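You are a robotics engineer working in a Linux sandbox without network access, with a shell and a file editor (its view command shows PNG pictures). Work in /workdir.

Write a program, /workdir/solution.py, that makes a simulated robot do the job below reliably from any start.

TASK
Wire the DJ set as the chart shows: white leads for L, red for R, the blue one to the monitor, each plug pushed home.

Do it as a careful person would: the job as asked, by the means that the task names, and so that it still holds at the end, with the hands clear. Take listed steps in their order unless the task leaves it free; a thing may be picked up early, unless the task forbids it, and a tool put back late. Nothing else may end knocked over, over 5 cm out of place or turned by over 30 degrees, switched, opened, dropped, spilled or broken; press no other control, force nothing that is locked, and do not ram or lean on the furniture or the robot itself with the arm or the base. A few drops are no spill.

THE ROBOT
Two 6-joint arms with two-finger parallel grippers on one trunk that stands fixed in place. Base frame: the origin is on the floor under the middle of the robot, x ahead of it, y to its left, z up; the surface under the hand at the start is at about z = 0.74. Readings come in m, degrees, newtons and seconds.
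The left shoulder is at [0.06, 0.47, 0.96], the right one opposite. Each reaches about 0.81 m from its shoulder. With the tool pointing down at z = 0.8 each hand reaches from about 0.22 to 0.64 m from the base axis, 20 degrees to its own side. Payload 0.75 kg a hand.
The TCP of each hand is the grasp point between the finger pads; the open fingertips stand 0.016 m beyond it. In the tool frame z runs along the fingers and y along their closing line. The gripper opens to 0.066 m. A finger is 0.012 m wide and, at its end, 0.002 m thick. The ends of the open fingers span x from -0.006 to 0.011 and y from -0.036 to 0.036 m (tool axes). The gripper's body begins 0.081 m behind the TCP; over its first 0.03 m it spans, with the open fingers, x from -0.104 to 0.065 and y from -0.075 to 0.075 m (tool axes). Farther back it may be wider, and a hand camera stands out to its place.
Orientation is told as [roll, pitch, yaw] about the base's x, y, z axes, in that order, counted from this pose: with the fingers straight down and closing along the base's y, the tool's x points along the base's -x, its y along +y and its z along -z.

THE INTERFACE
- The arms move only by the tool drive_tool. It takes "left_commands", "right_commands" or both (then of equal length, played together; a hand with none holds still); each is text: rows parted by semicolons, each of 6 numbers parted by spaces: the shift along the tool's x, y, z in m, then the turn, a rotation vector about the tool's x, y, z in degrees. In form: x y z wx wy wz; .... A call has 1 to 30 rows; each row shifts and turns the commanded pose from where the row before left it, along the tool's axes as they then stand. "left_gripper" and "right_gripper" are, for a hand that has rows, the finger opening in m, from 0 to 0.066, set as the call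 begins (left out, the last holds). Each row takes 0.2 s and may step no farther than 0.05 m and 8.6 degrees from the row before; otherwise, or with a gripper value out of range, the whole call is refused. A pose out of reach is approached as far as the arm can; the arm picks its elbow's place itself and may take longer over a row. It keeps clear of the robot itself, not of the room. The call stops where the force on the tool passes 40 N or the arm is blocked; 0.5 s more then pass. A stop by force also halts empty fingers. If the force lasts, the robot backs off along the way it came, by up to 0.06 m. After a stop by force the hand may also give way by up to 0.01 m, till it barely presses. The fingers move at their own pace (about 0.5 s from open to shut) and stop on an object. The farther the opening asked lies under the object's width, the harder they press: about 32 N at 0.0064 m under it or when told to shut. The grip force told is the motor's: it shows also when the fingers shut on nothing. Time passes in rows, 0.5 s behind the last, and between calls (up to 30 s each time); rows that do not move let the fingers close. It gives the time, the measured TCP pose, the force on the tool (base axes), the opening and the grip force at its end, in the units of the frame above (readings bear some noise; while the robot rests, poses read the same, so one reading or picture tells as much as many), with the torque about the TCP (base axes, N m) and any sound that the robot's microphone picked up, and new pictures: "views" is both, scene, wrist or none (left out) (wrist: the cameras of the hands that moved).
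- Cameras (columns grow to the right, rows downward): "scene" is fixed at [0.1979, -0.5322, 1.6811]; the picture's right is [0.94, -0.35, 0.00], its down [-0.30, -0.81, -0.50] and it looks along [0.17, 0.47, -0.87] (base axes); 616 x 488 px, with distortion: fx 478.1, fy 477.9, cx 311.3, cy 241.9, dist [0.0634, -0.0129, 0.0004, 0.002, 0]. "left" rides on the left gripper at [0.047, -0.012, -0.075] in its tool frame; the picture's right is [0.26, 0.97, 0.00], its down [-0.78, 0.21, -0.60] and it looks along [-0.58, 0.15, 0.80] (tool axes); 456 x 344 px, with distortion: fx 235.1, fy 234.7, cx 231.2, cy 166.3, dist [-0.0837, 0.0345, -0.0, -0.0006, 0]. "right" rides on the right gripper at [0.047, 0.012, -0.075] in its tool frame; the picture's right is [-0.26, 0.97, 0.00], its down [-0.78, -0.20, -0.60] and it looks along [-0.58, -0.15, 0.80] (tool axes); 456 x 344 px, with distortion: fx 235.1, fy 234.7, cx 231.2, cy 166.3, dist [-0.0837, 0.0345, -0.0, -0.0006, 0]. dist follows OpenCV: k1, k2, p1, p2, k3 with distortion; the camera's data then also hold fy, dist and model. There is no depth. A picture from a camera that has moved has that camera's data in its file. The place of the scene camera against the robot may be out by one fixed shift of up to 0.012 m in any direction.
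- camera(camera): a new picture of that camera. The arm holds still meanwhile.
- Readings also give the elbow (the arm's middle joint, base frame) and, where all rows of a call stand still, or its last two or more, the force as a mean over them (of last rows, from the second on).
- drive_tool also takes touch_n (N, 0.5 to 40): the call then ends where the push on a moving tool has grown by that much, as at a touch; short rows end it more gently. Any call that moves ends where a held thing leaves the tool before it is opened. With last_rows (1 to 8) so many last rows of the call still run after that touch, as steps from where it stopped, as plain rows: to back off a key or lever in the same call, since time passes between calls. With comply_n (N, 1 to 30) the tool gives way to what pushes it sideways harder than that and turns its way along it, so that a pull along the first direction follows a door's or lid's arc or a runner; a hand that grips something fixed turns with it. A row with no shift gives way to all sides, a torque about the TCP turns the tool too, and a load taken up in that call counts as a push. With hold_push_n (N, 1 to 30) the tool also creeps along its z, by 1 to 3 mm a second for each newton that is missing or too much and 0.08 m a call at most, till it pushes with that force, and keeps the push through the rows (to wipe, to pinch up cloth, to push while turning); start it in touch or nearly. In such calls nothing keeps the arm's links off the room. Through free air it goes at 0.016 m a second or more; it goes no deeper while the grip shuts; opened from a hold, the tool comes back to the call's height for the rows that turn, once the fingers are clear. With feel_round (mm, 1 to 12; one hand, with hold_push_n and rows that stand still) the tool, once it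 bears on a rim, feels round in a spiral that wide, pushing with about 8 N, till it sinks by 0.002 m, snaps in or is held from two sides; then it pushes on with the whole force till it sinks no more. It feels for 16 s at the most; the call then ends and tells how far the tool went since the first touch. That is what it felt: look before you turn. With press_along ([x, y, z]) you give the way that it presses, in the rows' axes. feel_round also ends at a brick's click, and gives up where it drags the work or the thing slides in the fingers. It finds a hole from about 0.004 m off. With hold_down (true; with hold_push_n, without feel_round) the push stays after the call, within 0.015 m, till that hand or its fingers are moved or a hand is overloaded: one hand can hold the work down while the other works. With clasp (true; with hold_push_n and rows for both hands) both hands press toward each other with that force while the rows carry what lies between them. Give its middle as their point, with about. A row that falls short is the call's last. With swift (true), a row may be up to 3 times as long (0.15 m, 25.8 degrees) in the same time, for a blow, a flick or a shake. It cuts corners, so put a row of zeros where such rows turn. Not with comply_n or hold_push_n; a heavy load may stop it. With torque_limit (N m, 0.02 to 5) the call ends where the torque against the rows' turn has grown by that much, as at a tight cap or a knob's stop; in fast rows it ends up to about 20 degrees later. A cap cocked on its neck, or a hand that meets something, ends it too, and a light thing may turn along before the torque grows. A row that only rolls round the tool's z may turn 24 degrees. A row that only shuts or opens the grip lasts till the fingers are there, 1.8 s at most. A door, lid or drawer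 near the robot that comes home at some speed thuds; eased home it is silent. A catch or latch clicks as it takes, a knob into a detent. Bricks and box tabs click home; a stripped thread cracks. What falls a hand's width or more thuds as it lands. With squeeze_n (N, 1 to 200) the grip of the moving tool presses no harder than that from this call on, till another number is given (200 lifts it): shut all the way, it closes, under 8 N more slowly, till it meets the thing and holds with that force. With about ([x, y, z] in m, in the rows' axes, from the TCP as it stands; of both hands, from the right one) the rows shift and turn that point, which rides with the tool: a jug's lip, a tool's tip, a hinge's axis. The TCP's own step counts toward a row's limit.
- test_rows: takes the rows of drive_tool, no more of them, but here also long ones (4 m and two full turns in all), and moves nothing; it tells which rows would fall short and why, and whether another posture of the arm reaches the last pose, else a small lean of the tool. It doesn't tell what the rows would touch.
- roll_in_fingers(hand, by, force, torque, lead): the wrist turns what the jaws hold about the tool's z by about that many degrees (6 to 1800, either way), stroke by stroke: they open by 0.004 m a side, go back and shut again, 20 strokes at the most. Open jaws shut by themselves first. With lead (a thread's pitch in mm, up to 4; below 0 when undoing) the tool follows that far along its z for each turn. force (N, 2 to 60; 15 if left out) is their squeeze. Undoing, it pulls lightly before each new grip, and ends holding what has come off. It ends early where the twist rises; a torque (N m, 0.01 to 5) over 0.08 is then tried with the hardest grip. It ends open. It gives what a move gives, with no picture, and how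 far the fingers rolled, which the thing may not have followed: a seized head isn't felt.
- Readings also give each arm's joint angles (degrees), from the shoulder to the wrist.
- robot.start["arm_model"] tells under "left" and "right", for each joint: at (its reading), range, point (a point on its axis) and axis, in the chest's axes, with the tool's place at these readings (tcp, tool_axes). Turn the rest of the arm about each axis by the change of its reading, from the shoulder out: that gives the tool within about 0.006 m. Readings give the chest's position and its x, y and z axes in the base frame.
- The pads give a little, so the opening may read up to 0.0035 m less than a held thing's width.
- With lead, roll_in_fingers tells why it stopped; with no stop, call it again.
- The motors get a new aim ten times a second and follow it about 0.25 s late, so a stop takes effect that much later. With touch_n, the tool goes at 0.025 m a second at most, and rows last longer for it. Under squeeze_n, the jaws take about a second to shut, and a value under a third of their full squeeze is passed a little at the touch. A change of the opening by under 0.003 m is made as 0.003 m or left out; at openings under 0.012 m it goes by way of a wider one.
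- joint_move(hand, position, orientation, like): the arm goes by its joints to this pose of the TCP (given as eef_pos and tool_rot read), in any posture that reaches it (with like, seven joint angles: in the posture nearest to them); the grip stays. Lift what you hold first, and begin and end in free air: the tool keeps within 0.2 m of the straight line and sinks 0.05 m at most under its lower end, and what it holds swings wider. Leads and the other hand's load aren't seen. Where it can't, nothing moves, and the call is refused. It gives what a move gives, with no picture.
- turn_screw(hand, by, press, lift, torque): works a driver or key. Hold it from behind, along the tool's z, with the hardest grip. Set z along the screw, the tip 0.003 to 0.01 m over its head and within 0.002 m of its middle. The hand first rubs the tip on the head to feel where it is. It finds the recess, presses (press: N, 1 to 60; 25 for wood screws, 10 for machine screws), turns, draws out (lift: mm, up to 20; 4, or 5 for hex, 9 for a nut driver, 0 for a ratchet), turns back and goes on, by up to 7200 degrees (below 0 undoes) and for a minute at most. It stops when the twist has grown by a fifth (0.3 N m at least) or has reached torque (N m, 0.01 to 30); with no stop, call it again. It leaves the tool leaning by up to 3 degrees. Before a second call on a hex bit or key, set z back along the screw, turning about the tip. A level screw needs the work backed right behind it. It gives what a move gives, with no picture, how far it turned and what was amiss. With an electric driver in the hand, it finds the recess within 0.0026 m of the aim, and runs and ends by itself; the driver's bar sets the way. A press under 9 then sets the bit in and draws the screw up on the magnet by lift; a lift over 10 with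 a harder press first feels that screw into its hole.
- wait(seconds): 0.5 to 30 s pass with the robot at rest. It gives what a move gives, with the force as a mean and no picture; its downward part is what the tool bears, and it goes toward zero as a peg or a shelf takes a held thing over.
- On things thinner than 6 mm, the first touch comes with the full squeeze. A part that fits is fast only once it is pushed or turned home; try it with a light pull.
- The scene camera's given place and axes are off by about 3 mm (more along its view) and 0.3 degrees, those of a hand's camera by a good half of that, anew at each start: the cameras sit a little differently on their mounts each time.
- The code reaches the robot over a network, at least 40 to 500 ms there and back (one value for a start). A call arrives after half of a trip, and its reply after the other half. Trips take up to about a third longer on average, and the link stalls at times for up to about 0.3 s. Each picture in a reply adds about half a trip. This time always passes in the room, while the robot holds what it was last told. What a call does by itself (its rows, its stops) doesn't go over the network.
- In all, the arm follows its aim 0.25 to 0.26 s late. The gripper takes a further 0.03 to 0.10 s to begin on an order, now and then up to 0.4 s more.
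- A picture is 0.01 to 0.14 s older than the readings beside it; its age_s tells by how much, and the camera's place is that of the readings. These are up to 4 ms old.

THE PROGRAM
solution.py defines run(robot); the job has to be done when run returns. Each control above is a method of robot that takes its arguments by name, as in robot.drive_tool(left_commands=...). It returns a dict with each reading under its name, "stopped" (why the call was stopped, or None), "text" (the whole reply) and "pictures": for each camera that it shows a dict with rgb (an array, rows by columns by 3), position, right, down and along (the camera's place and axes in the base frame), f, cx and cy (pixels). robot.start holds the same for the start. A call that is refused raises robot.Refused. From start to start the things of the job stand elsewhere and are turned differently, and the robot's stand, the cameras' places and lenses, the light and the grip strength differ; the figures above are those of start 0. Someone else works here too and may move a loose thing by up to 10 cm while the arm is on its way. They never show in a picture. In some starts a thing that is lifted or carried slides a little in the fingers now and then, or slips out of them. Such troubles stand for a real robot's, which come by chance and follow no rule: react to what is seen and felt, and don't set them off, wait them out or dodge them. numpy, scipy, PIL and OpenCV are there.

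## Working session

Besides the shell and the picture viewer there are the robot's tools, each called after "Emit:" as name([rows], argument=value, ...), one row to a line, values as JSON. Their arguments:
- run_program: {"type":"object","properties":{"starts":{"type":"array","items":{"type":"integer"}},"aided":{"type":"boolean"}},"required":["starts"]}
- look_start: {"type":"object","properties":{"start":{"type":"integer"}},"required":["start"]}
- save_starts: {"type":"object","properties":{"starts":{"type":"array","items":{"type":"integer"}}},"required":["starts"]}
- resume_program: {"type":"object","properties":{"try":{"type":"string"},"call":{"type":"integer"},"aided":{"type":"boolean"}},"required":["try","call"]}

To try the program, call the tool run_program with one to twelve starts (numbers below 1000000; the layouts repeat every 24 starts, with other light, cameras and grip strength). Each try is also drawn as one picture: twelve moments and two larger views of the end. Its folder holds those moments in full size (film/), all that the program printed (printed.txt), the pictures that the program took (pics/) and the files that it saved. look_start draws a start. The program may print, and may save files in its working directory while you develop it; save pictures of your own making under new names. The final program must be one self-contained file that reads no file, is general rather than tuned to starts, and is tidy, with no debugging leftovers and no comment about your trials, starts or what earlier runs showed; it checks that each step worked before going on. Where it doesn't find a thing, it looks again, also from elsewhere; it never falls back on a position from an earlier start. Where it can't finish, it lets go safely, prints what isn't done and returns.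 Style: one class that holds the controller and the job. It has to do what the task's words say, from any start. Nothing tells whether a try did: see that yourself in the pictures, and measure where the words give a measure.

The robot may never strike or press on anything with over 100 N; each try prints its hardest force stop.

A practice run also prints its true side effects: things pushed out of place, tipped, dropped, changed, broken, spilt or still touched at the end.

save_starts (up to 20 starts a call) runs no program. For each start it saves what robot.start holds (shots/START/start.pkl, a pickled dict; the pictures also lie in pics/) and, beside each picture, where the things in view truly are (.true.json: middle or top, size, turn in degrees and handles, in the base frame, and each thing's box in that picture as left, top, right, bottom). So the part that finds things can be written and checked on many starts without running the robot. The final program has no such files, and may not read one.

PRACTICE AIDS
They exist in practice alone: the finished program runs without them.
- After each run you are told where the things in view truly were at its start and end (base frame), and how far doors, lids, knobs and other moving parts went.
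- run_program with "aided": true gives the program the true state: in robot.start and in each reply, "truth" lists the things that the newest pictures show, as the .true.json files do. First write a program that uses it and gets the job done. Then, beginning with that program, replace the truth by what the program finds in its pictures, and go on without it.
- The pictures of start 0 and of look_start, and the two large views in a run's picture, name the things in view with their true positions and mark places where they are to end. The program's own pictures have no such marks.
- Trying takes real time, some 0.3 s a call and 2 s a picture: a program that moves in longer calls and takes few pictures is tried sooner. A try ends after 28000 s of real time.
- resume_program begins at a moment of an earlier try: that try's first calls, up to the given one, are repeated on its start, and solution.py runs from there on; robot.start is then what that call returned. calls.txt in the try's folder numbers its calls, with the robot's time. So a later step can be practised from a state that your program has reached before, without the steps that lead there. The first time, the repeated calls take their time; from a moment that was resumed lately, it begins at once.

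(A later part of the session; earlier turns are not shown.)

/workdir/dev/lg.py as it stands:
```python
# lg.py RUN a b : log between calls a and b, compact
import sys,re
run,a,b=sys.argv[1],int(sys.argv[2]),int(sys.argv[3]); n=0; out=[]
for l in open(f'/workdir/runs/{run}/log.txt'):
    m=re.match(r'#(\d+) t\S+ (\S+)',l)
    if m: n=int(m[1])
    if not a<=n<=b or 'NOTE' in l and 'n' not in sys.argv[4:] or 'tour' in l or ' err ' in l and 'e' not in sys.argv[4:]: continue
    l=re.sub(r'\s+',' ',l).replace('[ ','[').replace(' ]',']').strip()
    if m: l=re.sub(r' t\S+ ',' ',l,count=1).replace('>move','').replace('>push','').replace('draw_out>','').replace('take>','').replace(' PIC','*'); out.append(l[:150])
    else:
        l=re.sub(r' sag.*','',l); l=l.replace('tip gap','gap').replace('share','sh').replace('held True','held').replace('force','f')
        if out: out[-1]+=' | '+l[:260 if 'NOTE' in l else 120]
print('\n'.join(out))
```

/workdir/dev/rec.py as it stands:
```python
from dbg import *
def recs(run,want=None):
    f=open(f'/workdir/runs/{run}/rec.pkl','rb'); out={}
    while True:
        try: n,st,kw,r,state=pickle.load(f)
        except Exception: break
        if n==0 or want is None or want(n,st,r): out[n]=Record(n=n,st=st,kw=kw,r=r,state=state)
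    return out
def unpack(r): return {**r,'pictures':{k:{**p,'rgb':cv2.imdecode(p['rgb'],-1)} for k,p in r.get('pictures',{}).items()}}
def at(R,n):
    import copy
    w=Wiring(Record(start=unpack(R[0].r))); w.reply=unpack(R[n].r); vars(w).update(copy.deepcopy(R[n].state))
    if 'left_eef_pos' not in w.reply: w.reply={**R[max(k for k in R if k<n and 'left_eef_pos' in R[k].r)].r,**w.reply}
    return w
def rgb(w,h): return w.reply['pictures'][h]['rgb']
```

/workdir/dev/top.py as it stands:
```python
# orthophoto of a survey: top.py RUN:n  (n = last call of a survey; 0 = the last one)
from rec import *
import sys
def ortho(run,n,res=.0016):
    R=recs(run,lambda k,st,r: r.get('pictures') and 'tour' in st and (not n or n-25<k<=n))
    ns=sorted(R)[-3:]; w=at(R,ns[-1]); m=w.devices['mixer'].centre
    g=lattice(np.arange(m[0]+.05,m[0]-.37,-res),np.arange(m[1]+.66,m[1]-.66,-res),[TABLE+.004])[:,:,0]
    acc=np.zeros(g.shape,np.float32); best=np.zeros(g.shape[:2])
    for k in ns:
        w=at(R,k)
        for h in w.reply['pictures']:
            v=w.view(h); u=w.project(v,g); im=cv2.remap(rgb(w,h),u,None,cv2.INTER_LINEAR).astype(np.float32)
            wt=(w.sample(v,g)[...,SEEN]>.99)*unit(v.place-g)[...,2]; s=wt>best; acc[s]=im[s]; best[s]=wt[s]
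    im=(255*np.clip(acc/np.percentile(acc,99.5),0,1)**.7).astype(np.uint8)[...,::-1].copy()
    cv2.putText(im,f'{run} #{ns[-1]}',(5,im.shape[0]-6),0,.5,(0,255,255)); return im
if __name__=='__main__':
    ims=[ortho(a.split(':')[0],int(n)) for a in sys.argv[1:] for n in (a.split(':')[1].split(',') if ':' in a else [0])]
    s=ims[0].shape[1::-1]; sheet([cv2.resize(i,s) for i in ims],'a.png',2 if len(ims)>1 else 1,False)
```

Emit:
run_program(starts=[12,16,21,7,8,23,22,13,0,1,2,3], aided=true)

```text
start 12: the program ran to its end; ended at 2698 s after 993 calls; force stops 2, the hardest at 58 N; side effects: none; picture: runs/030_start12/film.png
truly, at the start (base frame, m): white lead middle [0.413, -0.022, 0.743]; white plug middle [0.407, 0.262, 0.747], turned 7.0 degrees; white plug middle [0.419, -0.306, 0.747], turned 6.0 degrees; red lead middle [0.382, 0.067, 0.745]; red plug middle [0.363, 0.347, 0.747], turned 1.0 degrees; red plug middle [0.371, -0.212, 0.747], turned 169.0 degrees; white lead middle [0.398, -0.127, 0.744]; white plug middle [0.399, 0.155, 0.748], turned -41.0 degrees; white plug middle [0.418, -0.411, 0.747], turned -177.0 degrees; red lead middle [0.303, 0.072, 0.743]; red plug middle [0.308, 0.356, 0.747], turned 174.0 degrees; red plug middle [0.299, -0.212, 0.747], turned 175.0 degrees; blue lead middle [0.232, -0.058, 0.743]; blue plug middle [0.243, 0.225, 0.747], turned 3.0 degrees; blue plug middle [0.213, -0.34, 0.747], turned 176.0 degrees; white lead middle [0.209, 0.079, 0.746]
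truly, at the end (base frame, m): white lead middle [0.326, -0.154, 0.762]; white plug middle [0.468, -0.07, 0.785], turned 88.0 degrees; white plug middle [0.468, -0.208, 0.785], turned 93.0 degrees; red lead middle [0.337, -0.195, 0.762]; red plug middle [0.467, -0.115, 0.785], turned 85.0 degrees; red plug middle [0.468, -0.253, 0.785], turned 93.0 degrees; white lead middle [0.318, 0.225, 0.761]; white plug middle [0.462, 0.295, 0.785], turned 86.0 degrees; white plug middle [0.467, 0.155, 0.785], turned 100.0 degrees; red lead middle [0.314, 0.183, 0.761]; red plug middle [0.461, 0.25, 0.785], turned -69.0 degrees; red plug middle [0.467, 0.11, 0.785], turned -136.0 degrees; blue lead middle [0.337, 0.233, 0.77]; blue plug middle [0.461, 0.425, 0.785], turned -77.0 degrees; blue plug middle [0.468, 0.065, 0.785], turned -90.0 degrees; white lead middle [0.351, -0.179, 0.764]
All plugs are home.

start 16: the program ran to its end; ended at 1561 s after 667 calls; force stops 0; side effects: none; picture: runs/030_start16/film.png
truly, at the start (base frame, m): white lead middle [0.482, -0.093, 0.743]; white plug middle [0.484, 0.191, 0.747], turned 4.0 degrees; white plug middle [0.48, -0.377, 0.747], turned 4.0 degrees; red lead middle [0.409, 0.063, 0.743]; red plug middle [0.407, 0.348, 0.747], turned 171.0 degrees; red plug middle [0.413, -0.22, 0.747], turned 4.0 degrees; white lead middle [0.369, -0.095, 0.743]; white plug middle [0.377, 0.188, 0.747], turned 174.0 degrees; white plug middle [0.362, -0.38, 0.747], turned 2.0 degrees; red lead middle [0.334, 0.045, 0.745]; red plug middle [0.345, 0.326, 0.747], turned 2.0 degrees; red plug middle [0.232, -0.207, 0.747], turned 153.0 degrees; blue lead middle [0.317, -0.06, 0.743]; blue plug middle [0.31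, 0.225, 0.747], turned 5.0 degrees; blue plug middle [0.321, -0.343, 0.747], turned 179.0 degrees; white lead middle [0.29, 0.043, 0.744]
truly, at the end (base frame, m): white lead middle [0.386, -0.218, 0.762]; white plug middle [0.517, -0.12, 0.785], turned 88.0 degrees; red lead middle [0.378, -0.266, 0.76]; red plug middle [0.518, -0.299, 0.785], turned -122.0 degrees; white lead middle [0.382, 0.194, 0.762]; white plug middle [0.518, 0.238, 0.785], turned 87.0 degrees; white plug middle [0.517, 0.105, 0.785], turned 107.0 degrees; red lead middle [0.4, -0.261, 0.768]; red plug middle [0.517, -0.075, 0.785], turned 87.0 degrees; red plug middle [0.518, -0.448, 0.785], turned 92.0 degrees; blue lead middle [0.372, 0.185, 0.76]; blue plug middle [0.478, 0.363, 0.785], turned 91.0 degrees; blue plug middle [0.517, 0.015, 0.785], turned 92.0 degrees; white lead middle [0.396, -0.213, 0.767]; white plug middle [0.516, -0.03, 0.785], turned 90.0 degrees; white plug middle [0.518, -0.403, 0.785], turned 92.0 degrees
All plugs are home.

start 21: the program ran to its end; ended at 1684 s after 707 calls; force stops 0; side effects: none; picture: runs/030_start21/film.png
truly, at the start (base frame, m): white lead middle [0.459, -0.126, 0.743]; white plug middle [0.459, 0.158, 0.747], turned 4.0 degrees; white plug middle [0.459, -0.41, 0.747], turned 5.0 degrees; red lead middle [0.426, 0.031, 0.743]; red plug middle [0.423, 0.315, 0.747], turned 173.0 degrees; red plug middle [0.431, -0.253, 0.747], turned 4.0 degrees; white lead middle [0.391, -0.066, 0.743]; white plug middle [0.385, 0.218, 0.747], turned 175.0 degrees; white plug middle [0.399, -0.35, 0.747], turned 7.0 degrees; red lead middle [0.347, -0.058, 0.743]; red plug middle [0.34, 0.226, 0.747], turned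 -9.0 degrees; red plug middle [0.355, -0.342, 0.747], turned -179.0 degrees; blue lead middle [0.326, -0.154, 0.743]; blue plug middle [0.309, 0.13, 0.747], turned -19.0 degrees; blue plug middle [0.341, -0.437, 0.747], turned -177.0 degrees; white lead middle [0.319, 0.053, 0.743]
truly, at the end (base frame, m): white lead middle [0.381, -0.217, 0.757]; white plug middle [0.518, -0.12, 0.785], turned 87.0 degrees; white plug middle [0.518, -0.256, 0.785], turned 93.0 degrees; red lead middle [0.397, -0.265, 0.766]; red plug middle [0.518, -0.165, 0.785], turned 82.0 degrees; red plug middle [0.518, -0.301, 0.785], turned 92.0 degrees; white lead middle [0.37, 0.177, 0.761]; white plug middle [0.518, 0.238, 0.785], turned 85.0 degrees; white plug middle [0.517, 0.105, 0.785], turned -136.0 degrees; red lead middle [0.408, -0.274, 0.765]; red plug middle [0.518, -0.076, 0.785], turned 79.0 degrees; red plug middle [0.517, -0.473, 0.785], turned 89.0 degrees; blue lead middle [0.389, 0.184, 0.76]; blue plug middle [0.513, 0.368, 0.785], turned -17.0 degrees; blue plug middle [0.517, 0.015, 0.785], turned 92.0 degrees; white lead middle [0.406, -0.234, 0.767]
All plugs are home.

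start 7: the program ran to its end; ended at 1829 s after 739 calls; force stops 0; side effects: none; picture: runs/030_start7/film.png
truly, at the start (base frame, m): white lead middle [0.471, 0.09, 0.743]; white plug middle [0.474, 0.374, 0.747], turned 4.0 degrees; white plug middle [0.468, -0.194, 0.747], turned 4.0 degrees; red lead middle [0.412, 0.156, 0.744]; red plug middle [0.409, 0.44, 0.747], turned -179.0 degrees; red plug middle [0.407, -0.128, 0.747], turned -4.0 degrees; white lead middle [0.411, -0.028, 0.743]; white plug middle [0.383, 0.248, 0.747], turned 88.0 degrees; white plug middle [0.391, -0.305, 0.747], turned -17.0 degrees; red lead middle [0.358, 0.135, 0.744]; red plug middle [0.378, 0.419, 0.747], turned -3.0 degrees; red plug middle [0.312, -0.144, 0.747], turned 175.0 degrees; blue lead middle [0.335, 0.029, 0.744]; blue plug middle [0.296, 0.308, 0.747], turned -129.0 degrees; blue plug middle [0.352, -0.252, 0.747], turned 177.0 degrees; white lead middle [0.295, 0.13, 0.743]
truly, at the end (base frame, m): white lead middle [0.367, -0.075, 0.761]; white plug middle [0.518, -0.02, 0.785], turned 89.0 degrees; white plug middle [0.518, -0.153, 0.785], turned -94.0 degrees; red lead middle [0.369, -0.128, 0.762]; red plug middle [0.518, -0.065, 0.785], turned 87.0 degrees; red plug middle [0.518, -0.198, 0.785], turned 93.0 degrees; white lead middle [0.382, 0.294, 0.762]; white plug middle [0.518, 0.34, 0.785], turned 89.0 degrees; white plug middle [0.518, 0.205, 0.785], turned 93.0 degrees; red lead middle [0.402, -0.161, 0.76]; red plug middle [0.517, 0.025, 0.785], turned 89.0 degrees; red plug middle [0.517, -0.348, 0.785], turned 86.0 degrees; blue lead middle [0.39, 0.283, 0.764]; blue plug middle [0.518, 0.115, 0.785],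 turned 93.0 degrees; white lead middle [0.399, -0.116, 0.761]; white plug middle [0.518, 0.07, 0.785], turned 86.0 degrees
All plugs are home.

start 8: the program ran to its end; ended at 2001 s after 759 calls; force stops 0; side effects: none; picture: runs/030_start8/film.png
truly, at the start (base frame, m): white lead middle [0.445, -0.106, 0.744]; white plug middle [0.467, 0.173, 0.747], turned -39.0 degrees; white plug middle [0.46, -0.388, 0.747], turned 178.0 degrees; red lead middle [0.475, 0.014, 0.743]; red plug middle [0.45, 0.297, 0.747], turned 147.0 degrees; red plug middle [0.517, -0.267, 0.747], turned 10.0 degrees; white lead middle [0.388, -0.093, 0.743]; white plug middle [0.391, 0.19, 0.747], turned 172.0 degrees; white plug middle [0.388, -0.378, 0.747], turned 6.0 degrees; red lead middle [0.349, 0.017, 0.743]; red plug middle [0.346, 0.3, 0.747], turned 176.0 degrees; red plug middle [0.374, -0.265, 0.747], turned -173.0 degrees; blue lead middle [0.315, -0.103, 0.744]; blue plug middle [0.273, 0.177, 0.747], turned -141.0 degrees; blue plug middle [0.342, -0.385, 0.747], turned 20.0 degrees; white lead middle [0.287, 0.02, 0.743]
truly, at the end (base frame, m): white lead middle [0.392, -0.235, 0.764]; white plug middle [0.518, -0.253, 0.785], turned 90.0 degrees; red lead middle [0.39, -0.274, 0.762]; white lead middle [0.373, 0.18, 0.758]; white plug middle [0.518, 0.238, 0.785], turned -65.0 degrees; white plug middle [0.516, 0.104, 0.785], turned -96.0 degrees; red lead middle [0.382, -0.255, 0.761]; red plug middle [0.516, -0.076, 0.785], turned 85.0 degrees; red plug middle [0.49, -0.448, 0.785], turned 82.0 degrees; blue lead middle [0.39, 0.186, 0.765]; blue plug middle [0.517, 0.36, 0.785], turned 91.0 degrees; blue plug middle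 [0.517, 0.015, 0.785], turned 92.0 degrees; white lead middle [0.385, -0.21, 0.765]; white plug middle [0.517, -0.031, 0.785], turned 87.0 degrees; white plug middle [0.495, -0.404, 0.785], turned -99.0 degrees; red lead middle [0.365, 0.133, 0.764]
All plugs are home.

start 23: the program ran to its end; ended at 1517 s after 639 calls; force stops 0; side effects: none; picture: runs/030_start23/film.png
truly, at the start (base frame, m): white lead middle [0.469, 0.123, 0.746]; white plug middle [0.503, 0.381, 0.747], turned -36.0 degrees; white plug middle [0.51, -0.151, 0.747], turned 178.0 degrees; red lead middle [0.449, 0.265, 0.744]; red plug middle [0.433, 0.549, 0.747], turned 5.0 degrees; red plug middle [0.465, -0.018, 0.751], turned -162.0 degrees; white lead middle [0.475, 0.046, 0.743]; white plug middle [0.543, 0.322, 0.747], turned 131.0 degrees; white plug middle [0.416, -0.232, 0.747], turned -2.0 degrees; red lead middle [0.4, 0.147, 0.743]; red plug middle [0.392, 0.431, 0.747], turned 176.0 degrees; red plug middle [0.409, -0.137, 0.747], turned 177.0 degrees; blue lead middle [0.361, 0.068, 0.743]; blue plug middle [0.356, 0.352, 0.747], turned 5.0 degrees; blue plug middle [0.364, -0.216, 0.747], turned 179.0 degrees; white lead middle [0.323, 0.186, 0.743]
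truly, at the end (base frame, m): white lead middle [0.417, 0.019, 0.757]; white plug middle [0.567, 0.08, 0.785], turned -86.0 degrees; white plug middle [0.567, -0.052, 0.785], turned -91.0 degrees; red lead middle [0.437, -0.052, 0.763]; red plug middle [0.568, 0.035, 0.785], turned -89.0 degrees; red plug middle [0.567, -0.097, 0.785], turned -92.0 degrees; white lead middle [0.419, 0.365, 0.761]; white plug middle [0.567, 0.438, 0.785], turned 87.0 degrees; white plug middle [0.567, 0.305, 0.785], turned 101.0 degrees; red lead middle [0.432, -0.04, 0.767]; red plug middle [0.567, 0.125, 0.785], turned 30.0 degrees; red plug middle [0.541, -0.244, 0.785], turned -98.0 degrees; blue lead middle [0.422, 0.346, 0.766]; blue plug middle [0.539, 0.544, 0.785], turned -55.0 degrees; blue plug middle [0.567, 0.215, 0.785], turned 111.0 degrees; white lead middle [0.433, -0.017, 0.766]
All plugs are home.

start 22: the program ran to its end; ended at 1310 s after 474 calls; force stops 7, the hardest at 46 N; side effects: none; picture: runs/030_start22/film.png
truly, at the start (base frame, m): white lead middle [0.488, -0.183, 0.743]; white plug middle [0.476, 0.101, 0.747], turned 7.0 degrees; white plug middle [0.499, -0.466, 0.747], turned 7.0 degrees; red lead middle [0.428, -0.028, 0.743]; red plug middle [0.444, 0.256, 0.747], turned 169.0 degrees; red plug middle [0.415, -0.311, 0.747], turned 0.0 degrees; white lead middle [0.367, -0.107, 0.743]; white plug middle [0.373, 0.176, 0.747], turned 174.0 degrees; white plug middle [0.364, -0.392, 0.747], turned 5.0 degrees; red lead middle [0.35, 0.04, 0.743]; red plug middle [0.352, 0.323, 0.747], turned 175.0 degrees; red plug middle [0.347, -0.245, 0.747], turned 176.0 degrees; blue lead middle [0.314, -0.062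, 0.743]; blue plug middle [0.305, 0.222, 0.747], turned 6.0 degrees; blue plug middle [0.319, -0.346, 0.747], turned 179.0 degrees; white lead middle [0.266, 0.038, 0.743]
truly, at the end (base frame, m): white lead middle [0.352, -0.302, 0.751]; white plug middle [0.382, -0.576, 0.747], turned 177.0 degrees; red lead middle [0.363, -0.337, 0.751]; red plug middle [0.45, -0.161, 0.785], turned -8.0 degrees; red plug middle [0.429, -0.602, 0.747], turned -169.0 degrees; white lead middle [0.347, 0.283, 0.751]; white plug middle [0.368, 0.555, 0.747], turned -3.0 degrees; white plug middle [0.462, 0.109, 0.785], turned 99.0 degrees; red lead middle [0.312, -0.24, 0.752]; red plug middle [0.327, -0.51, 0.747], turned -178.0 degrees; blue lead middle [0.302, 0.203, 0.751]; blue plug middle [0.31, 0.477, 0.747], turned 169.0 degrees; blue plug middle [0.442, 0.019, 0.784], turned 89.0 degrees; white lead middle [0.267, -0.351, 0.743]; white plug middle [0.267, -0.067, 0.747], turned 4.0 degrees; white plug middle [0.262, -0.636, 0.747], turned 171.0 degrees
stopped 3 home

start 13: the program ran to its end; ended at 1924 s after 763 calls; force stops 0; side effects: none; picture: runs/030_start13/film.png
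truly, at the start (base frame, m): white lead middle [0.489, -0.065, 0.744]; white plug middle [0.457, 0.216, 0.747], turned 12.0 degrees; white plug middle [0.499, -0.347, 0.747], turned -175.0 degrees; red lead middle [0.458, 0.037, 0.745]; red plug middle [0.421, 0.317, 0.747], turned -172.0 degrees; red plug middle [0.47, -0.244, 0.747], turned 0.0 degrees; white lead middle [0.393, -0.052, 0.743]; white plug middle [0.386, 0.232, 0.747], turned 175.0 degrees; white plug middle [0.402, -0.336, 0.747], turned 7.0 degrees; red lead middle [0.358, -0.065, 0.743]; red plug middle [0.348, 0.219, 0.747], turned 177.0 degrees; red plug middle [0.367, -0.349, 0.747], turned 178.0 degrees; blue lead middle [0.315, -0.048, 0.743]; blue plug middle [0.311, 0.237, 0.747], turned 6.0 degrees; blue plug middle [0.317, -0.331, 0.747], turned 178.0 degrees; white lead middle [0.264, 0.049, 0.743]
truly, at the end (base frame, m): white lead middle [0.368, -0.188, 0.758]; white plug middle [0.518, -0.253, 0.785], turned -102.0 degrees; red lead middle [0.37, -0.262, 0.763]; red plug middle [0.517, -0.165, 0.785], turned 89.0 degrees; red plug middle [0.518, -0.298, 0.785], turned 90.0 degrees; white lead middle [0.368, 0.169, 0.761]; white plug middle [0.518, 0.238, 0.785], turned -90.0 degrees; white plug middle [0.517, 0.105, 0.785], turned -99.0 degrees; red lead middle [0.367, 0.125, 0.761]; red plug middle [0.518, 0.193, 0.785], turned -87.0 degrees; red plug middle [0.517, 0.06, 0.785], turned 94.0 degrees; blue lead middle [0.374, 0.162, 0.767]; blue plug middle [0.517, 0.015, 0.785], turned 92.0 degrees; white lead middle [0.398, -0.22, 0.772]; white plug middle [0.517, -0.03, 0.785], turned -56.0 degrees; white plug middle [0.518, -0.402, 0.785], turned -91.0 degrees
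All plugs are home.

start 0: the program ran to its end; ended at 1729 s after 674 calls; force stops 0; side effects: none; picture: runs/030_start0/film.png
truly, at the start (base frame, m): white lead middle [0.482, -0.047, 0.743]; white plug middle [0.465, 0.237, 0.747], turned 8.0 degrees; white plug middle [0.499, -0.33, 0.747], turned 8.0 degrees; red lead middle [0.387, 0.043, 0.743]; red plug middle [0.376, 0.326, 0.747], turned 33.0 degrees; red plug middle [0.389, -0.238, 0.747], turned 7.0 degrees; white lead middle [0.395, -0.094, 0.744]; white plug middle [0.355, 0.187, 0.747], turned 12.0 degrees; white plug middle [0.421, -0.378, 0.747], turned -176.0 degrees; red lead middle [0.335, 0.096, 0.743]; red plug middle [0.328, 0.38, 0.747], turned 176.0 degrees; red plug middle [0.342, -0.188, 0.747], turned 177.0 degrees; blue lead middle [0.307, -0.113, 0.743]; blue plug middle [0.311, 0.172, 0.747], turned 0.0 degrees; blue plug middle [0.31, -0.396, 0.747], turned 178.0 degrees; white lead middle [0.282, 0.008, 0.743]
truly, at the end (base frame, m): white lead middle [0.391, -0.222, 0.761]; white plug middle [0.518, -0.12, 0.785], turned 88.0 degrees; white plug middle [0.518, -0.254, 0.785], turned -96.0 degrees; red lead middle [0.391, -0.265, 0.762]; red plug middle [0.517, -0.165, 0.785], turned -1.0 degrees; red plug middle [0.518, -0.299, 0.785], turned 97.0 degrees; white lead middle [0.37, 0.182, 0.759]; white plug middle [0.518, 0.242, 0.785], turned -84.0 degrees; white plug middle [0.518, 0.105, 0.785], turned 123.0 degrees; red lead middle [0.397, -0.261, 0.764]; red plug middle [0.517, -0.075, 0.785], turned 72.0 degrees; red plug middle [0.517, -0.447, 0.785], turned 91.0 degrees; blue lead middle [0.392, 0.191, 0.77]; blue plug middle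 [0.518, 0.37, 0.785], turned 100.0 degrees; blue plug middle [0.518, 0.015, 0.785], turned 91.0 degrees; white lead middle [0.395, -0.215, 0.767]
All plugs are home.

start 1: the program ran to its end; ended at 1846 s after 749 calls; force stops 0; side effects: none; picture: runs/030_start1/film.png
truly, at the start (base frame, m): white lead middle [0.545, 0.084, 0.743]; white plug middle [0.545, 0.368, 0.747], turned 4.0 degrees; white plug middle [0.545, -0.2, 0.747], turned 5.0 degrees; red lead middle [0.495, 0.135, 0.743]; red plug middle [0.511, 0.419, 0.747], turned 169.0 degrees; red plug middle [0.48, -0.148, 0.747], turned 0.0 degrees; white lead middle [0.417, 0.005, 0.744]; white plug middle [0.416, 0.288, 0.747], turned 178.0 degrees; white plug middle [0.404, -0.278, 0.747], turned -5.0 degrees; red lead middle [0.419, 0.139, 0.745]; red plug middle [0.442, 0.417, 0.747], turned -174.0 degrees; red plug middle [0.323, -0.125, 0.747], turned -28.0 degrees; blue lead middle [0.402, -0.027, 0.743]; blue plug middle [0.368, 0.255, 0.747], turned 1.0 degrees; blue plug middle [0.442, -0.306, 0.747], turned 180.0 degrees; white lead middle [0.288, 0.221, 0.745]
truly, at the end (base frame, m): white lead middle [0.419, -0.022, 0.758]; white plug middle [0.568, 0.03, 0.785], turned -67.0 degrees; white plug middle [0.568, -0.105, 0.785], turned -92.0 degrees; red lead middle [0.42, -0.09, 0.762]; red plug middle [0.568, -0.015, 0.785], turned 89.0 degrees; white lead middle [0.431, 0.34, 0.763]; white plug middle [0.568, 0.388, 0.785], turned 89.0 degrees; white plug middle [0.568, 0.255, 0.785], turned 92.0 degrees; red lead middle [0.451, -0.109, 0.766]; red plug middle [0.568, 0.075, 0.785], turned -84.0 degrees; red plug middle [0.568, -0.301, 0.785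], turned -93.0 degrees; blue lead middle [0.434, 0.334, 0.763]; blue plug middle [0.554, 0.517, 0.785], turned 96.0 degrees; blue plug middle [0.567, 0.166, 0.785], turned 94.0 degrees; white lead middle [0.447, -0.068, 0.773]; white plug middle [0.568, 0.12, 0.785], turned -87.0 degrees
All plugs are home.

start 2: the program ran to its end; ended at 1475 s after 608 calls; force stops 0; side effects: none; picture: runs/030_start2/film.png
truly, at the start (base frame, m): white lead middle [0.439, -0.157, 0.744]; white plug middle [0.495, 0.118, 0.747], turned -17.0 degrees; white plug middle [0.436, -0.438, 0.747], turned -178.0 degrees; red lead middle [0.462, -0.001, 0.743]; red plug middle [0.439, 0.281, 0.747], turned 178.0 degrees; red plug middle [0.478, -0.283, 0.747], turned -4.0 degrees; white lead middle [0.37, -0.062, 0.744]; white plug middle [0.371, 0.219, 0.747], turned 174.0 degrees; white plug middle [0.374, -0.346, 0.747], turned -1.0 degrees; red lead middle [0.377, 0.098, 0.743]; red plug middle [0.414, 0.377, 0.747], turned 169.0 degrees; red plug middle [0.348, -0.182, 0.747], turned 177.0 degrees; blue lead middle [0.328, -0.072, 0.744]; blue plug middle [0.397, 0.199, 0.752], turned -14.0 degrees; blue plug middle [0.319, -0.354, 0.747], turned 178.0 degrees; white lead middle [0.288, 0.053, 0.743]
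truly, at the end (base frame, m): white lead middle [0.398, -0.242, 0.763]; red lead middle [0.392, -0.255, 0.762]; red plug middle [0.518, -0.301, 0.785], turned -93.0 degrees; white lead middle [0.373, 0.179, 0.758]; white plug middle [0.518, 0.239, 0.785], turned -85.0 degrees; white plug middle [0.517, 0.105, 0.785], turned 101.0 degrees; red lead middle [0.397, -0.26, 0.76]; red plug middle [0.517, -0.075, 0.785], turned 86.0 degrees; red plug middle [0.517, -0.447, 0.785], turned 93.0 degrees; blue lead middle [0.388, 0.186, 0.764]; blue plug middle [0.512, 0.361, 0.785], turned 89.0 degrees; blue plug middle [0.516, 0.015, 0.785], turned 94.0 degrees; white lead middle [0.402, -0.23, 0.764]; white plug middle [0.517, -0.03, 0.785], turned -71.0 degrees; white plug middle [0.516, -0.403, 0.785], turned 95.0 degrees; red lead middle [0.365, 0.135, 0.764]
All plugs are home.

start 3: the program ran to its end; ended at 1634 s after 685 calls; force stops 1, the hardest at 47 N; side effects: none; picture: runs/030_start3/film.png
truly, at the start (base frame, m): white lead middle [0.464, -0.063, 0.743]; white plug middle [0.471, 0.221, 0.747], turned 3.0 degrees; white plug middle [0.457, -0.347, 0.747], turned 4.0 degrees; red lead middle [0.494, 0.094, 0.743]; red plug middle [0.496, 0.379, 0.747], turned 172.0 degrees; red plug middle [0.495, -0.189, 0.747], turned 3.0 degrees; white lead middle [0.396, -0.029, 0.743]; white plug middle [0.403, 0.254, 0.747], turned 150.0 degrees; white plug middle [0.407, -0.313, 0.747], turned 9.0 degrees; red lead middle [0.356, 0.189, 0.743]; red plug middle [0.382, 0.471, 0.747], turned 172.0 degrees; red plug middle [0.345, -0.093, 0.747], turned 178.0 degrees; blue lead middle [0.3, 0.15, 0.743]; blue plug middle [0.298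, 0.435, 0.747], turned 5.0 degrees; blue plug middle [0.3, -0.133, 0.747], turned 178.0 degrees; white lead middle [0.366, 0.082, 0.743]
truly, at the end (base frame, m): white lead middle [0.403, -0.143, 0.766]; white plug middle [0.517, -0.022, 0.785], turned 90.0 degrees; white plug middle [0.518, -0.154, 0.785], turned 92.0 degrees; red lead middle [0.398, -0.183, 0.765]; red plug middle [0.516, -0.066, 0.785], turned 89.0 degrees; red plug middle [0.518, -0.199, 0.785], turned 92.0 degrees; white lead middle [0.368, 0.277, 0.759]; white plug middle [0.517, 0.339, 0.785], turned 66.0 degrees; white plug middle [0.515, 0.203, 0.785], turned -137.0 degrees; red lead middle [0.408, -0.179, 0.763]; red plug middle [0.515, 0.023, 0.785], turned -86.0 degrees; red plug middle [0.517, -0.378, 0.785], turned -84.0 degrees; blue lead middle [0.388, 0.285, 0.768]; blue plug middle [0.517, 0.46, 0.785], turned -90.0 degrees; blue plug middle [0.516, 0.114, 0.785], turned -97.0 degrees; white lead middle [0.418, -0.151, 0.763]
All plugs are home.
```

```bash
cd /workdir/dev; export OMP_NUM_THREADS=1; cp -r ../src src_030; python3 ov.py 030 | grep -v "All plugs are home" | cut -c1-230; python3 top.py 030_start{12,16,21,7,8,23,22,13,0,1,2,3}
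```

```text
-- 030_start0 aR^ aR^ aR^ pL^ pL^ MON^ MON^ pR^ pR^ aL^ bR^ bR^ aL^ bL^ bL^ 1L 2R 2L mR 1R BOO mL aR aL MON bL bR pL pR
    #375 mL:280,-79,88 e0.91 | STOP #399 push_home>push blk | IN
    MAIN L in gap -21.6 | STOP #416 check>push blk
    MAIN L in gap -26.8 | STOP #431 check>push blk
    MAIN L in gap -28.7
-- 030_start1 pL^ pL^ pR^ aR^ aR^ MON^ pR^ MON^ pR^ aL^ aL^ pR^ aL^ pR^ bR^ bR^ bL^ bL^ 2R~ 2R 2L~ 2L 1L BOO mR 1R mL aR aL MON bL bR pL~ pL pR
    #295 2R:441,49,85 e0.66 | STOP #318 push_home>push blk | IN
    CH 2 R in gap -20.0
    #658 pL:281,-274,-94 e0.95 | #666 AMP IN L is not seen laid 453,-256,0?
-- 030_start12 pL^ MON^ MON^ MON^ MON^ pL^ aR^ aR^ bR^ bR^ aL^ aL^ aL^ bR^ bL^ bL^ 2R 2L 1L~ 1L 1R mR BOO pL^ pL^ pR^ mL mL mL* mR mL aR aL MON~ MON~ MON bL bR pL pL pR~ pR~ pR
    #424 mR:221,-35,107 e0.70 | #433 misgrip red
    #479 pL:275,-477,-92 draw miss[mL] | #492 misgrip white
    #500 pL:271,-463,-92 draw | STOP #519 draw_out>let_go>lay_down>release>grip 58 N
    #539 mL:296,-19,89 e0.89 | #548 misgrip white
    #553 mL:299,-46,89 e0.89 | #561 misgrip white
    #564 mL:300,-44,92 tug
    #609 mL:258,-68,110 e0.87 | STOP #634 push_home>push blk | IN
    MAIN L in gap -21.3 | STOP #650 check>push blk
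    MAIN L in gap -23.2 | STOP #667 check>push blk
    MAIN L in gap -27.7
    #860 pL:278,-402,-84 e0.91 | STOP #868 pick>grip 53 N | #871 misgrip white
-- 030_start13 pR^ pL^ pL^ MON^ MON^ aR^ aR^ aL^ aL^ bR^ bR^ aL^ bL^ bL* bL^ bL* bR^ bL^ bL^ aR^ bL^ 2R~ 2R 1L 2L 1R BOO mR mL aR aL MON bL bR pL pR
    #186 bL:515,-486,-92 draw | #186 a white plug is out of reach
    #189 bL:515,-486,-93 tug
    #198 bL:514,-481,-88 draw | #198 a white plug is out of reach
    #201 bL:513,-481,-88 tug
-- 030_start16 pR^ aR^ aR^ pR^ pL^ pL^ MON^ MON^ aL^ aL^ bR^ bR^ bL^ bL^ 2R 2L 1L mR 1R BOO mL aR aL MON bL bR pL pR
    #368 mL:294,-74,88 e0.88 | STOP #393 push_home>push blk | IN
    MAIN L in gap -23.7 | STOP #409 check>push blk
    MAIN L in gap -25.1 | STOP #424 check>push blk
    MAIN L in gap -27.1
-- 030_start2 aR^ aR^ pL^ pL^ pR^ pR^ aL^ aL^ pR^ MON^ MON^ bL^ bR^ bR^ 2R 2L 1L mR BOO 1R mL aR aL MON bL bR pL pR
-- 030_start21 aR^ aR^ aR^ pL^ pL^ MON^ MON^ pL^ pR^ pR^ aL^ bR^ bR^ aL^ bL^ 2R 1L 2L BOO 1R mR mL aR aL MON bL bR pL pR
    #632 pR:343,-509,-75 e0.87 | IN
-- 030_start22 aR^ aR^ pL^ pL^ MON^ MON^ pR^ pR^ aL^ aL^ aL^ bR^ bR^ bL^ bL^ 2R 1L 2L mR BOO~ BOO~ BOO
    #331 mR:340,-82,89 e0.97 | IN
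    MAIN R in gap None
    MAIN R in gap None
    MAIN R in gap None | STOP #372 check>release>move 40 N | #372 stopped in row 7 (right hand): the force on the tool passed its limit at 40 N (the | STOP #373 let_go>move 40 N | #373 stopped in row 5 (right hand): the force on t
    MAIN R in gap None
    MAIN R in gap None
    MAIN R in gap None
    MAIN R in gap None
    MAIN R in gap None
    MAIN R in gap None | STOP #391 check>feel 44 N | #391 stopped in row 8 (right hand): the force on the tool passed its limit at 44 N (the
    MAIN R in gap None
    MAIN R in gap None
    MAIN R in gap None
    MAIN R in gap None
    MAIN R in gap None
    MAIN R in gap None
    MAIN R in gap None
    MAIN R in gap None
    MAIN R in gap None | STOP #416 check>feel 45 N | #416 stopped in row 8 (right hand): the force on the tool passed its limit at 45 N (the
    MAIN R in gap None
    MAIN R in gap None
    MAIN R in gap None | STOP #423 check>feel 46 N | #423 stopped in row 7 (right hand): the force on the tool passed its limit at 46 N (the
    MAIN R in gap None
    MAIN R in gap None
    MAIN R in gap None
    #437 BOO:311,-1,-89 e0.89 | #444 BOOTH was lost from sight laid 410,-4,0?
    #451 BOO:415,-26,-32 e0.89 | #458 BOOTH was lost from sight laid 440,21,0?
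    #465 BOO:454,13,-3 e0.89 | #471 misgrip blue
-- 030_start23 aR^ aR^ pL^ pL^ MON^ MON^ pR^ pR^ bR^ bR^ bL^ bL^ aL^ aL^ bR^ bL^ 1L 2R 2L mR BOO 1R mL aR aL MON bL bR pL pR
-- 030_start3 aR^ aR^ aR^ aR^ MON^ pR^ pL^ pR^ aL^ aL^ bL^ bR^ bR^ 1L 1R BOO mL~ 2R 2L mR mL aR aL MON bL bR pL~pR pL pR
    #612 pR:371,-373,-91 e0.93 | STOP #645 push_home>push 47 N | IN
-- 030_start7 aR^ aR^ aR^ aR^ pL^ pL^ MON^ pR^ MON^ pR^ aL^ aL^ bR^ bR^ aL^ bR^ bL^ bL^ 2R 1L 2L BOO pL^ mR 1R mL aR aL MON bL bR pL pR
    #319 2L:463,15,80 e0.84 | STOP #345 push_home>push blk | IN
    CH 2 L in gap -28.7
-- 030_start8 aR^ aR^ aR^ aR^ pL^ MON^ pL^ MON^ pR^ pR^ aL^ aL^ aL^ bL^ bR^ bR* bR^ bR^ 2R 2R 2L 1L mR BOO 1R mL aR aL MON bL bR pL pR
    #237 bR:525,-255,-88 draw | #237 a red plug is out of reach
    #240 bR:525,-255,-88 tug
    #276 2R:387,-73,93 e0.97 | #285 misgrip red
    #373 mR:350,-52,89 e0.97 | IN
    MAIN R in gap -21.6 | STOP #418 check>push blk
    MAIN R in gap -24.5 | STOP #436 check>push blk
    MAIN R in gap -28.6
```

View /workdir/v/a.png

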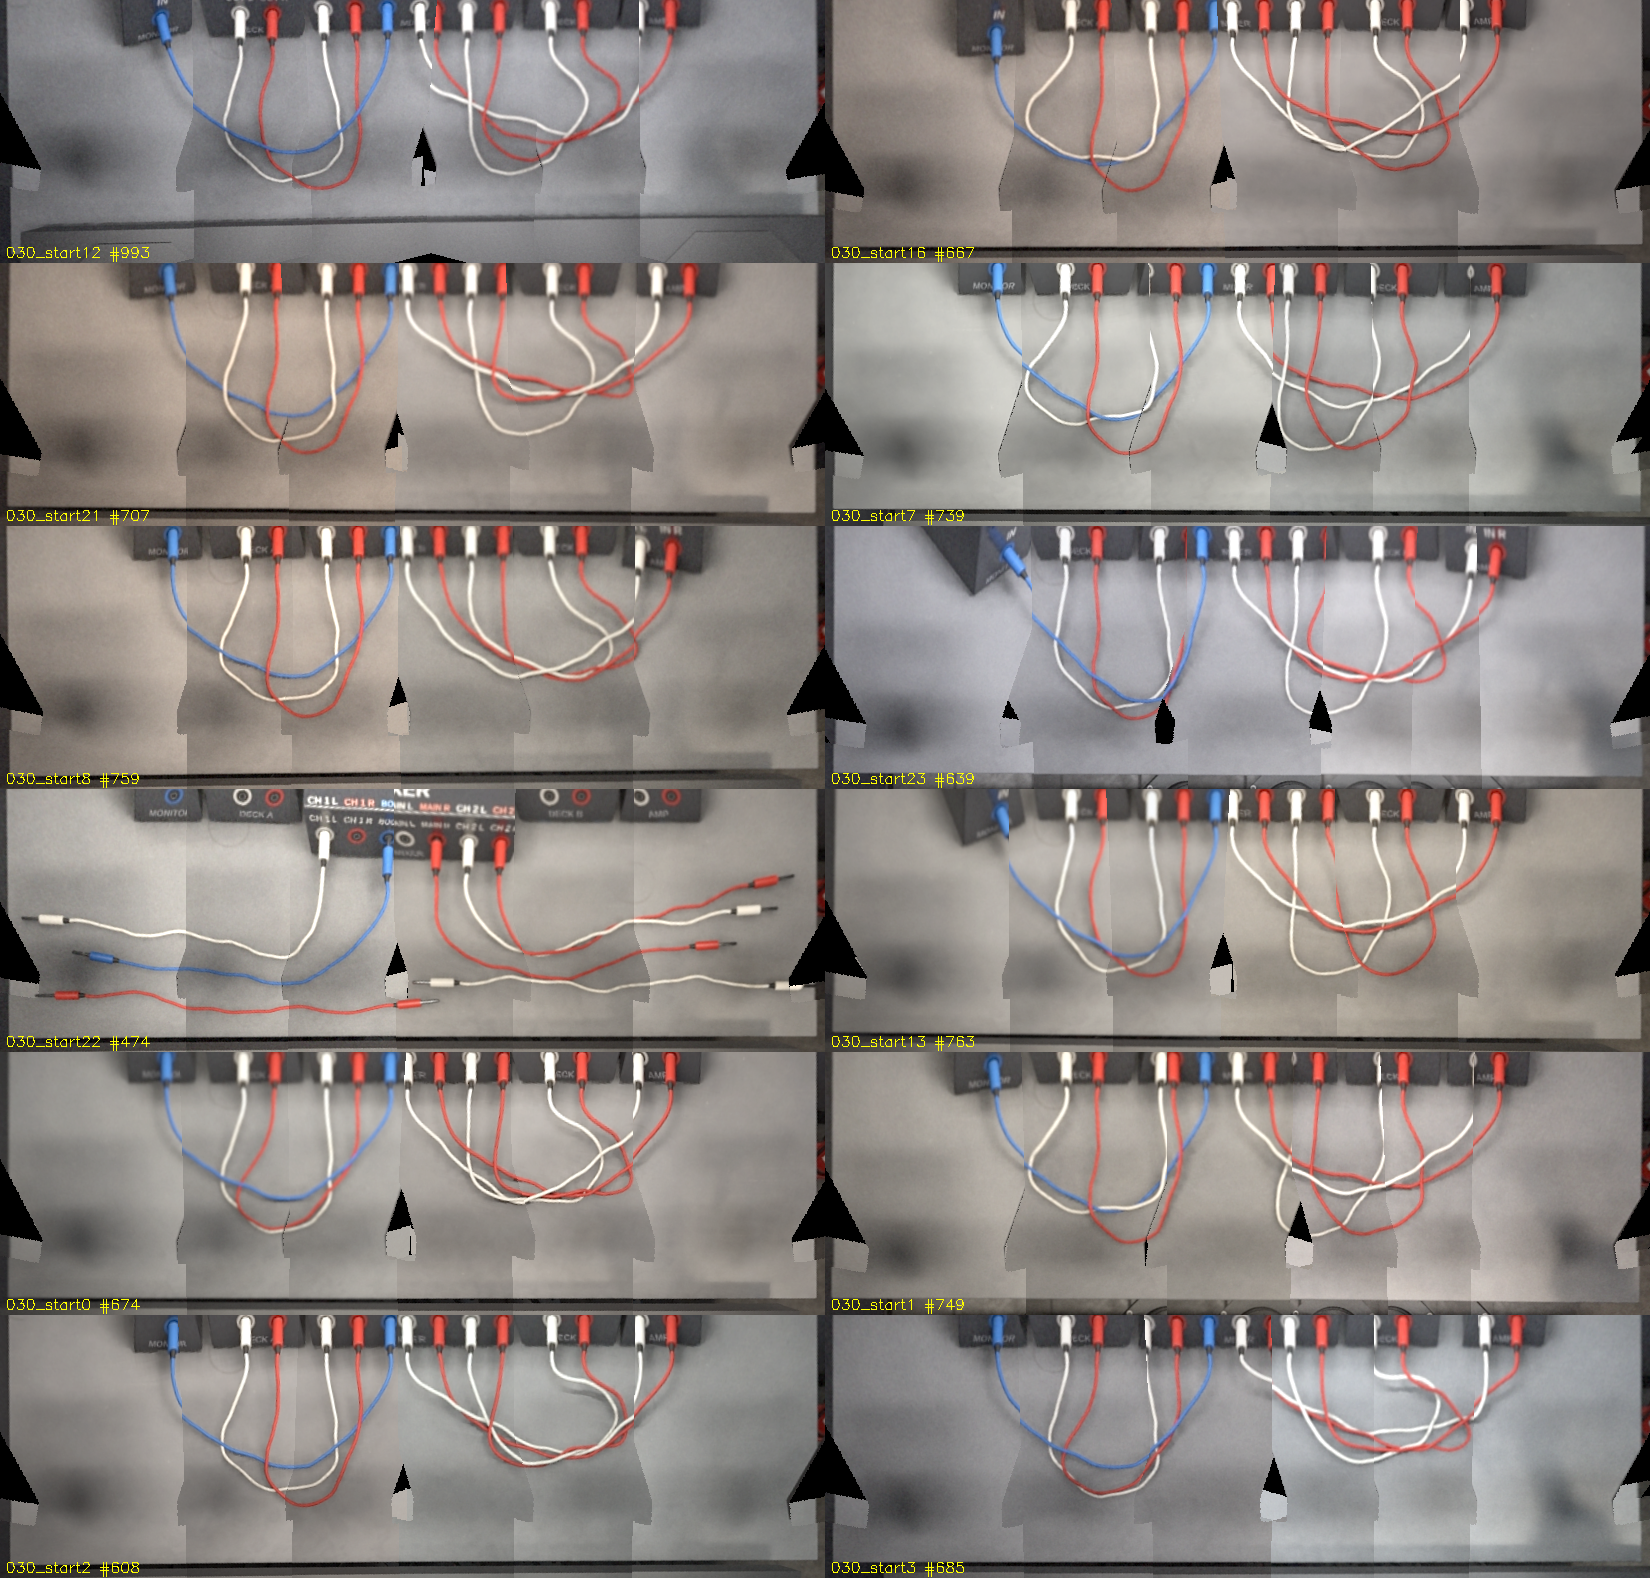

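```bash
cd /workdir/dev; export OMP_NUM_THREADS=1; python3 lg.py 030_start22 328 378 | cut -c1-200; cat ../runs/030_start22/printed.txt | head -20
```

```text
#328 release r[483.9 -120.7 901.3] F[0 -1 -3] o25.6 | == RESULT CH 2 L home device [526.3 -30.3 785.9] | == NEXT #331 mR:340,-82,89 ease 0.97 missing
#332 pick>travel l[247.4 436.8 997.3] F[3 -2 1] o65.9
#333 pick>travel r[340.1 -109.3 823.9] F[-3 -3 1] o39.7* | spot [-5. 26.] False
#334 pick r[342.1 -87. 784.2] F[-3 -4 2] o25.6*
#335 pick>feel r[344.2 -84.4 761.7] F[-1 -2 3] o25.6
#336 pick>grip r[344.3 -84.7 760.8] F[-3 -4 3] o12.5
#337 pick>lift r[343.9 -85.6 816.2] F[-1 0 -4] o12.5* | held [2.4 -0.2 13.9] tilt 23.4 yaw 0.0 tip [-41. -0.1 32.7] sh 0.96
#338 line_up>travel r[403.5 -66.8 798.9] F[1 1 2] o12.5* | held [2.5 -0.2 13.9] tilt 23.4 yaw 0.1 tip [-40.9 -0.1 32.6] sh 0.85 | ring MAIN R True [524.5 -75.8 784.1] 0.0 sh 1.00 1
#339 line_up r[444. -69.6 792.9] F[-3 -4 1] o12.5* | held [2.5 -0.2 13.8] tilt 23.3 yaw 0.1 tip [-40.9 -0.1 32.6] sh 0.77 | ring MAIN R True [525.6 -76. 783.9] 0.0 sh 1.00 2
#340 line_up r[463.4 -76.2 796.6] F[-5 -6 1] o12.5* | held [2.4 -0.1 13.3] tilt 22.1 yaw 0.4 tip [-41.4 0.2 31.1] sh 0.93 | ring MAIN R True [525.7 -76. 783.9] 0.0 sh 1.00 3 | gap 12.1 miss [0. 0.6 0.
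#341 enter r[469.3 -76.3 797.6] F[-4 -6 0] o12.5
#342 enter>feel r[477.5 -76.7 798.1] F[-7 -6 2] o12.5
#343 enter r[480.9 -76.3 799.] F[-5 -6 0] o12.5 | gap -5.8 miss [0. 0. 0.5] f 0
#344 enter r[484.7 -75.8 798.3] F[-6 -7 1] o12.5 | gap -9.6 miss [0. 0.4 -0.2] f 0
#345 enter r[487. -75.7 798.6] F[-12 -7 3] o12.5 | gap -11.8 miss [0. 0.4 -0.3] f 4
#346 enter r[487.5 -75.4 798.6] F[-15 -8 3] o12.5 | gap -12.3 miss [0. 0.6 -0.3] f 4
#347 enter r[489.8 -76.1 798.1] F[-12 -3 1] o12.5 | gap -14.5 miss [0. 0.2 -1.1] f 8 | gap -14.5 miss [0. 0.2 -1.1] -> True
#348 push_home r[490.8 -76. 798.1] F[-12 -5 3] o12.5 | gap -15.5 miss [0. 0.1 -1.] f 4
#349 push_home r[493.8 -75.9 798.1] F[-18 -7 2] o12.5 | gap -18.5 miss [0. 0.1 -1.1] f 8
#350 push_home r[494.1 -75.9 798.] F[-15 -3 3] o12.5 | gap -18.8 miss [0. 0.1 -1.1] f 8
#351 push_home r[494.9 -76. 798.1] F[-20 -5 1] o12.5 | gap -19.6 miss [0. 0.1 -1.3] f 12
#352 push_home r[495.8 -75.9 797.8] F[-20 2 2] o12.5 | gap -20.5 miss [0. -0.1 -1.5] f 16
#353 push_home r[496.9 -75.9 797.8] F[-28 -5 0] o12.5 | gap -21.6 miss [0. -0.1 -1.6] f 20
#354 push_home r[497.8 -76. 797.9] F[-30 -2 -2] o12.5 | gap -22.5 miss [0. -0.2 -1.5] f 24
#355 push_home r[498.2 -76. 797.9] F[-30 -3 -1] o12.5 | gap -22.9 miss [0. 0. -1.5] f 28
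#356 push_home r[501.6 -76.3 797.8] F[-29 0 -1] o12.5 | gap -26.4 miss [0. -0.1 -0.9] f 32
#357 push_home r[504.8 -76.2 797.8] F[-32 0 -2] o12.5 | gap -29.6 miss [0. -0.1 -0.9] f 32
#358 push_home r[504.7 -76. 798.] F[-9 -8 -2] o12.5 | gap -29.5 miss [0. 0. -0.8] f 32
#359 push_home r[505. -76.5 797.7] F[-9 3 3] o12.5 | gap -29.8 miss [0. -0.2 -1.3] f 36
#360 push_home>ease_off r[503.4 -75.5 798.8] F[24 -9 -3] o12.5* | held [5.8 -0.2 12.6] tilt 20.9 yaw 0.2 tip [-38.4 0. 29.4] sh 0.65 | gap -24.8 miss [0. 0.6 0.4] -> None
#361 release>grip r[485. -64.5 795.9] F[12 -14 2] o28.6
#362 release r[399.5 -14.3 892.] F[0 0 -3] o26.6 | == RESULT MAIN R in device [525. -30.9 784.7]
#363 let_go>anchor r[398.7 -14.4 888.5] F[1 1 1] o26.6
#364 check>travel r[464.9 -76.6 830.5] F[1 0 2] o50.6* | == INSPECT MAIN R in gap None
#365 check>travel r[479.4 -61.9 862.8] F[-6 -7 0] o50.6* | == INSPECT MAIN R in gap None
#366 check>travel r[440.2 -88.9 829.7] F[6 6 -2] o50.6* | == INSPECT MAIN R in gap None
#367 check r[468.8 -75.5 820.7] F[-5 -5 1] o24.5
#368 check>feel r[469.9 -76.4 798.4] F[-5 -3 12] o23.4
#369 check>grip r[469.7 -78. 788.2] F[2 1 2] o0.0
#370 check>ease_off r[470.3 -77.3 788.3] F[4 4 0] o0.0
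#371 check>release>grip r[470.5 -76. 790.3] F[-1 -1 1] o15.0
#372 check>release r[458.1 -87.2 791.9] F[-4 -5 1] o16.8 STOP stopped in row 7 (right hand): the force on the tool passed its limit at 40 N (the readi | !! #372 Setback: stopped in row 7 (right hand):
#373 let_go r[450.4 -91.9 792.2] F[-5 -6 -1] o17.3 STOP stopped in row 5 (right hand): the force on the tool passed its limit at 40 N (the readings ar | !! #373 Setback: stopped in row 5 (right hand):
#374 let_go r[443.6 -96.3 792.8] F[-5 -4 -2] o17.8 STOP stopped in row 5 (right hand): the force on the tool passed its limit at 40 N (the readings ar | !! #374 Setback: stopped in row 5 (right hand):
#375 let_go r[433.7 -102.2 793.6] F[-3 -2 1] o18.6 STOP stopped in row 5 (right hand): the force on the tool passed its limit at 40 N (the readings ar | !! #375 Setback: stopped in row 5 (right hand):
#376 let_go r[415.4 -99.7 843.8] F[2 4 -2] o18.9
#377 let_go>anchor r[413. -101.4 843.1] F[-2 -3 0] o18.9
#378 check>travel r[447.7 -64.7 829.5] F[-22 -6 4] o49.9* | == INSPECT MAIN R in gap None
stopped 3 home
```

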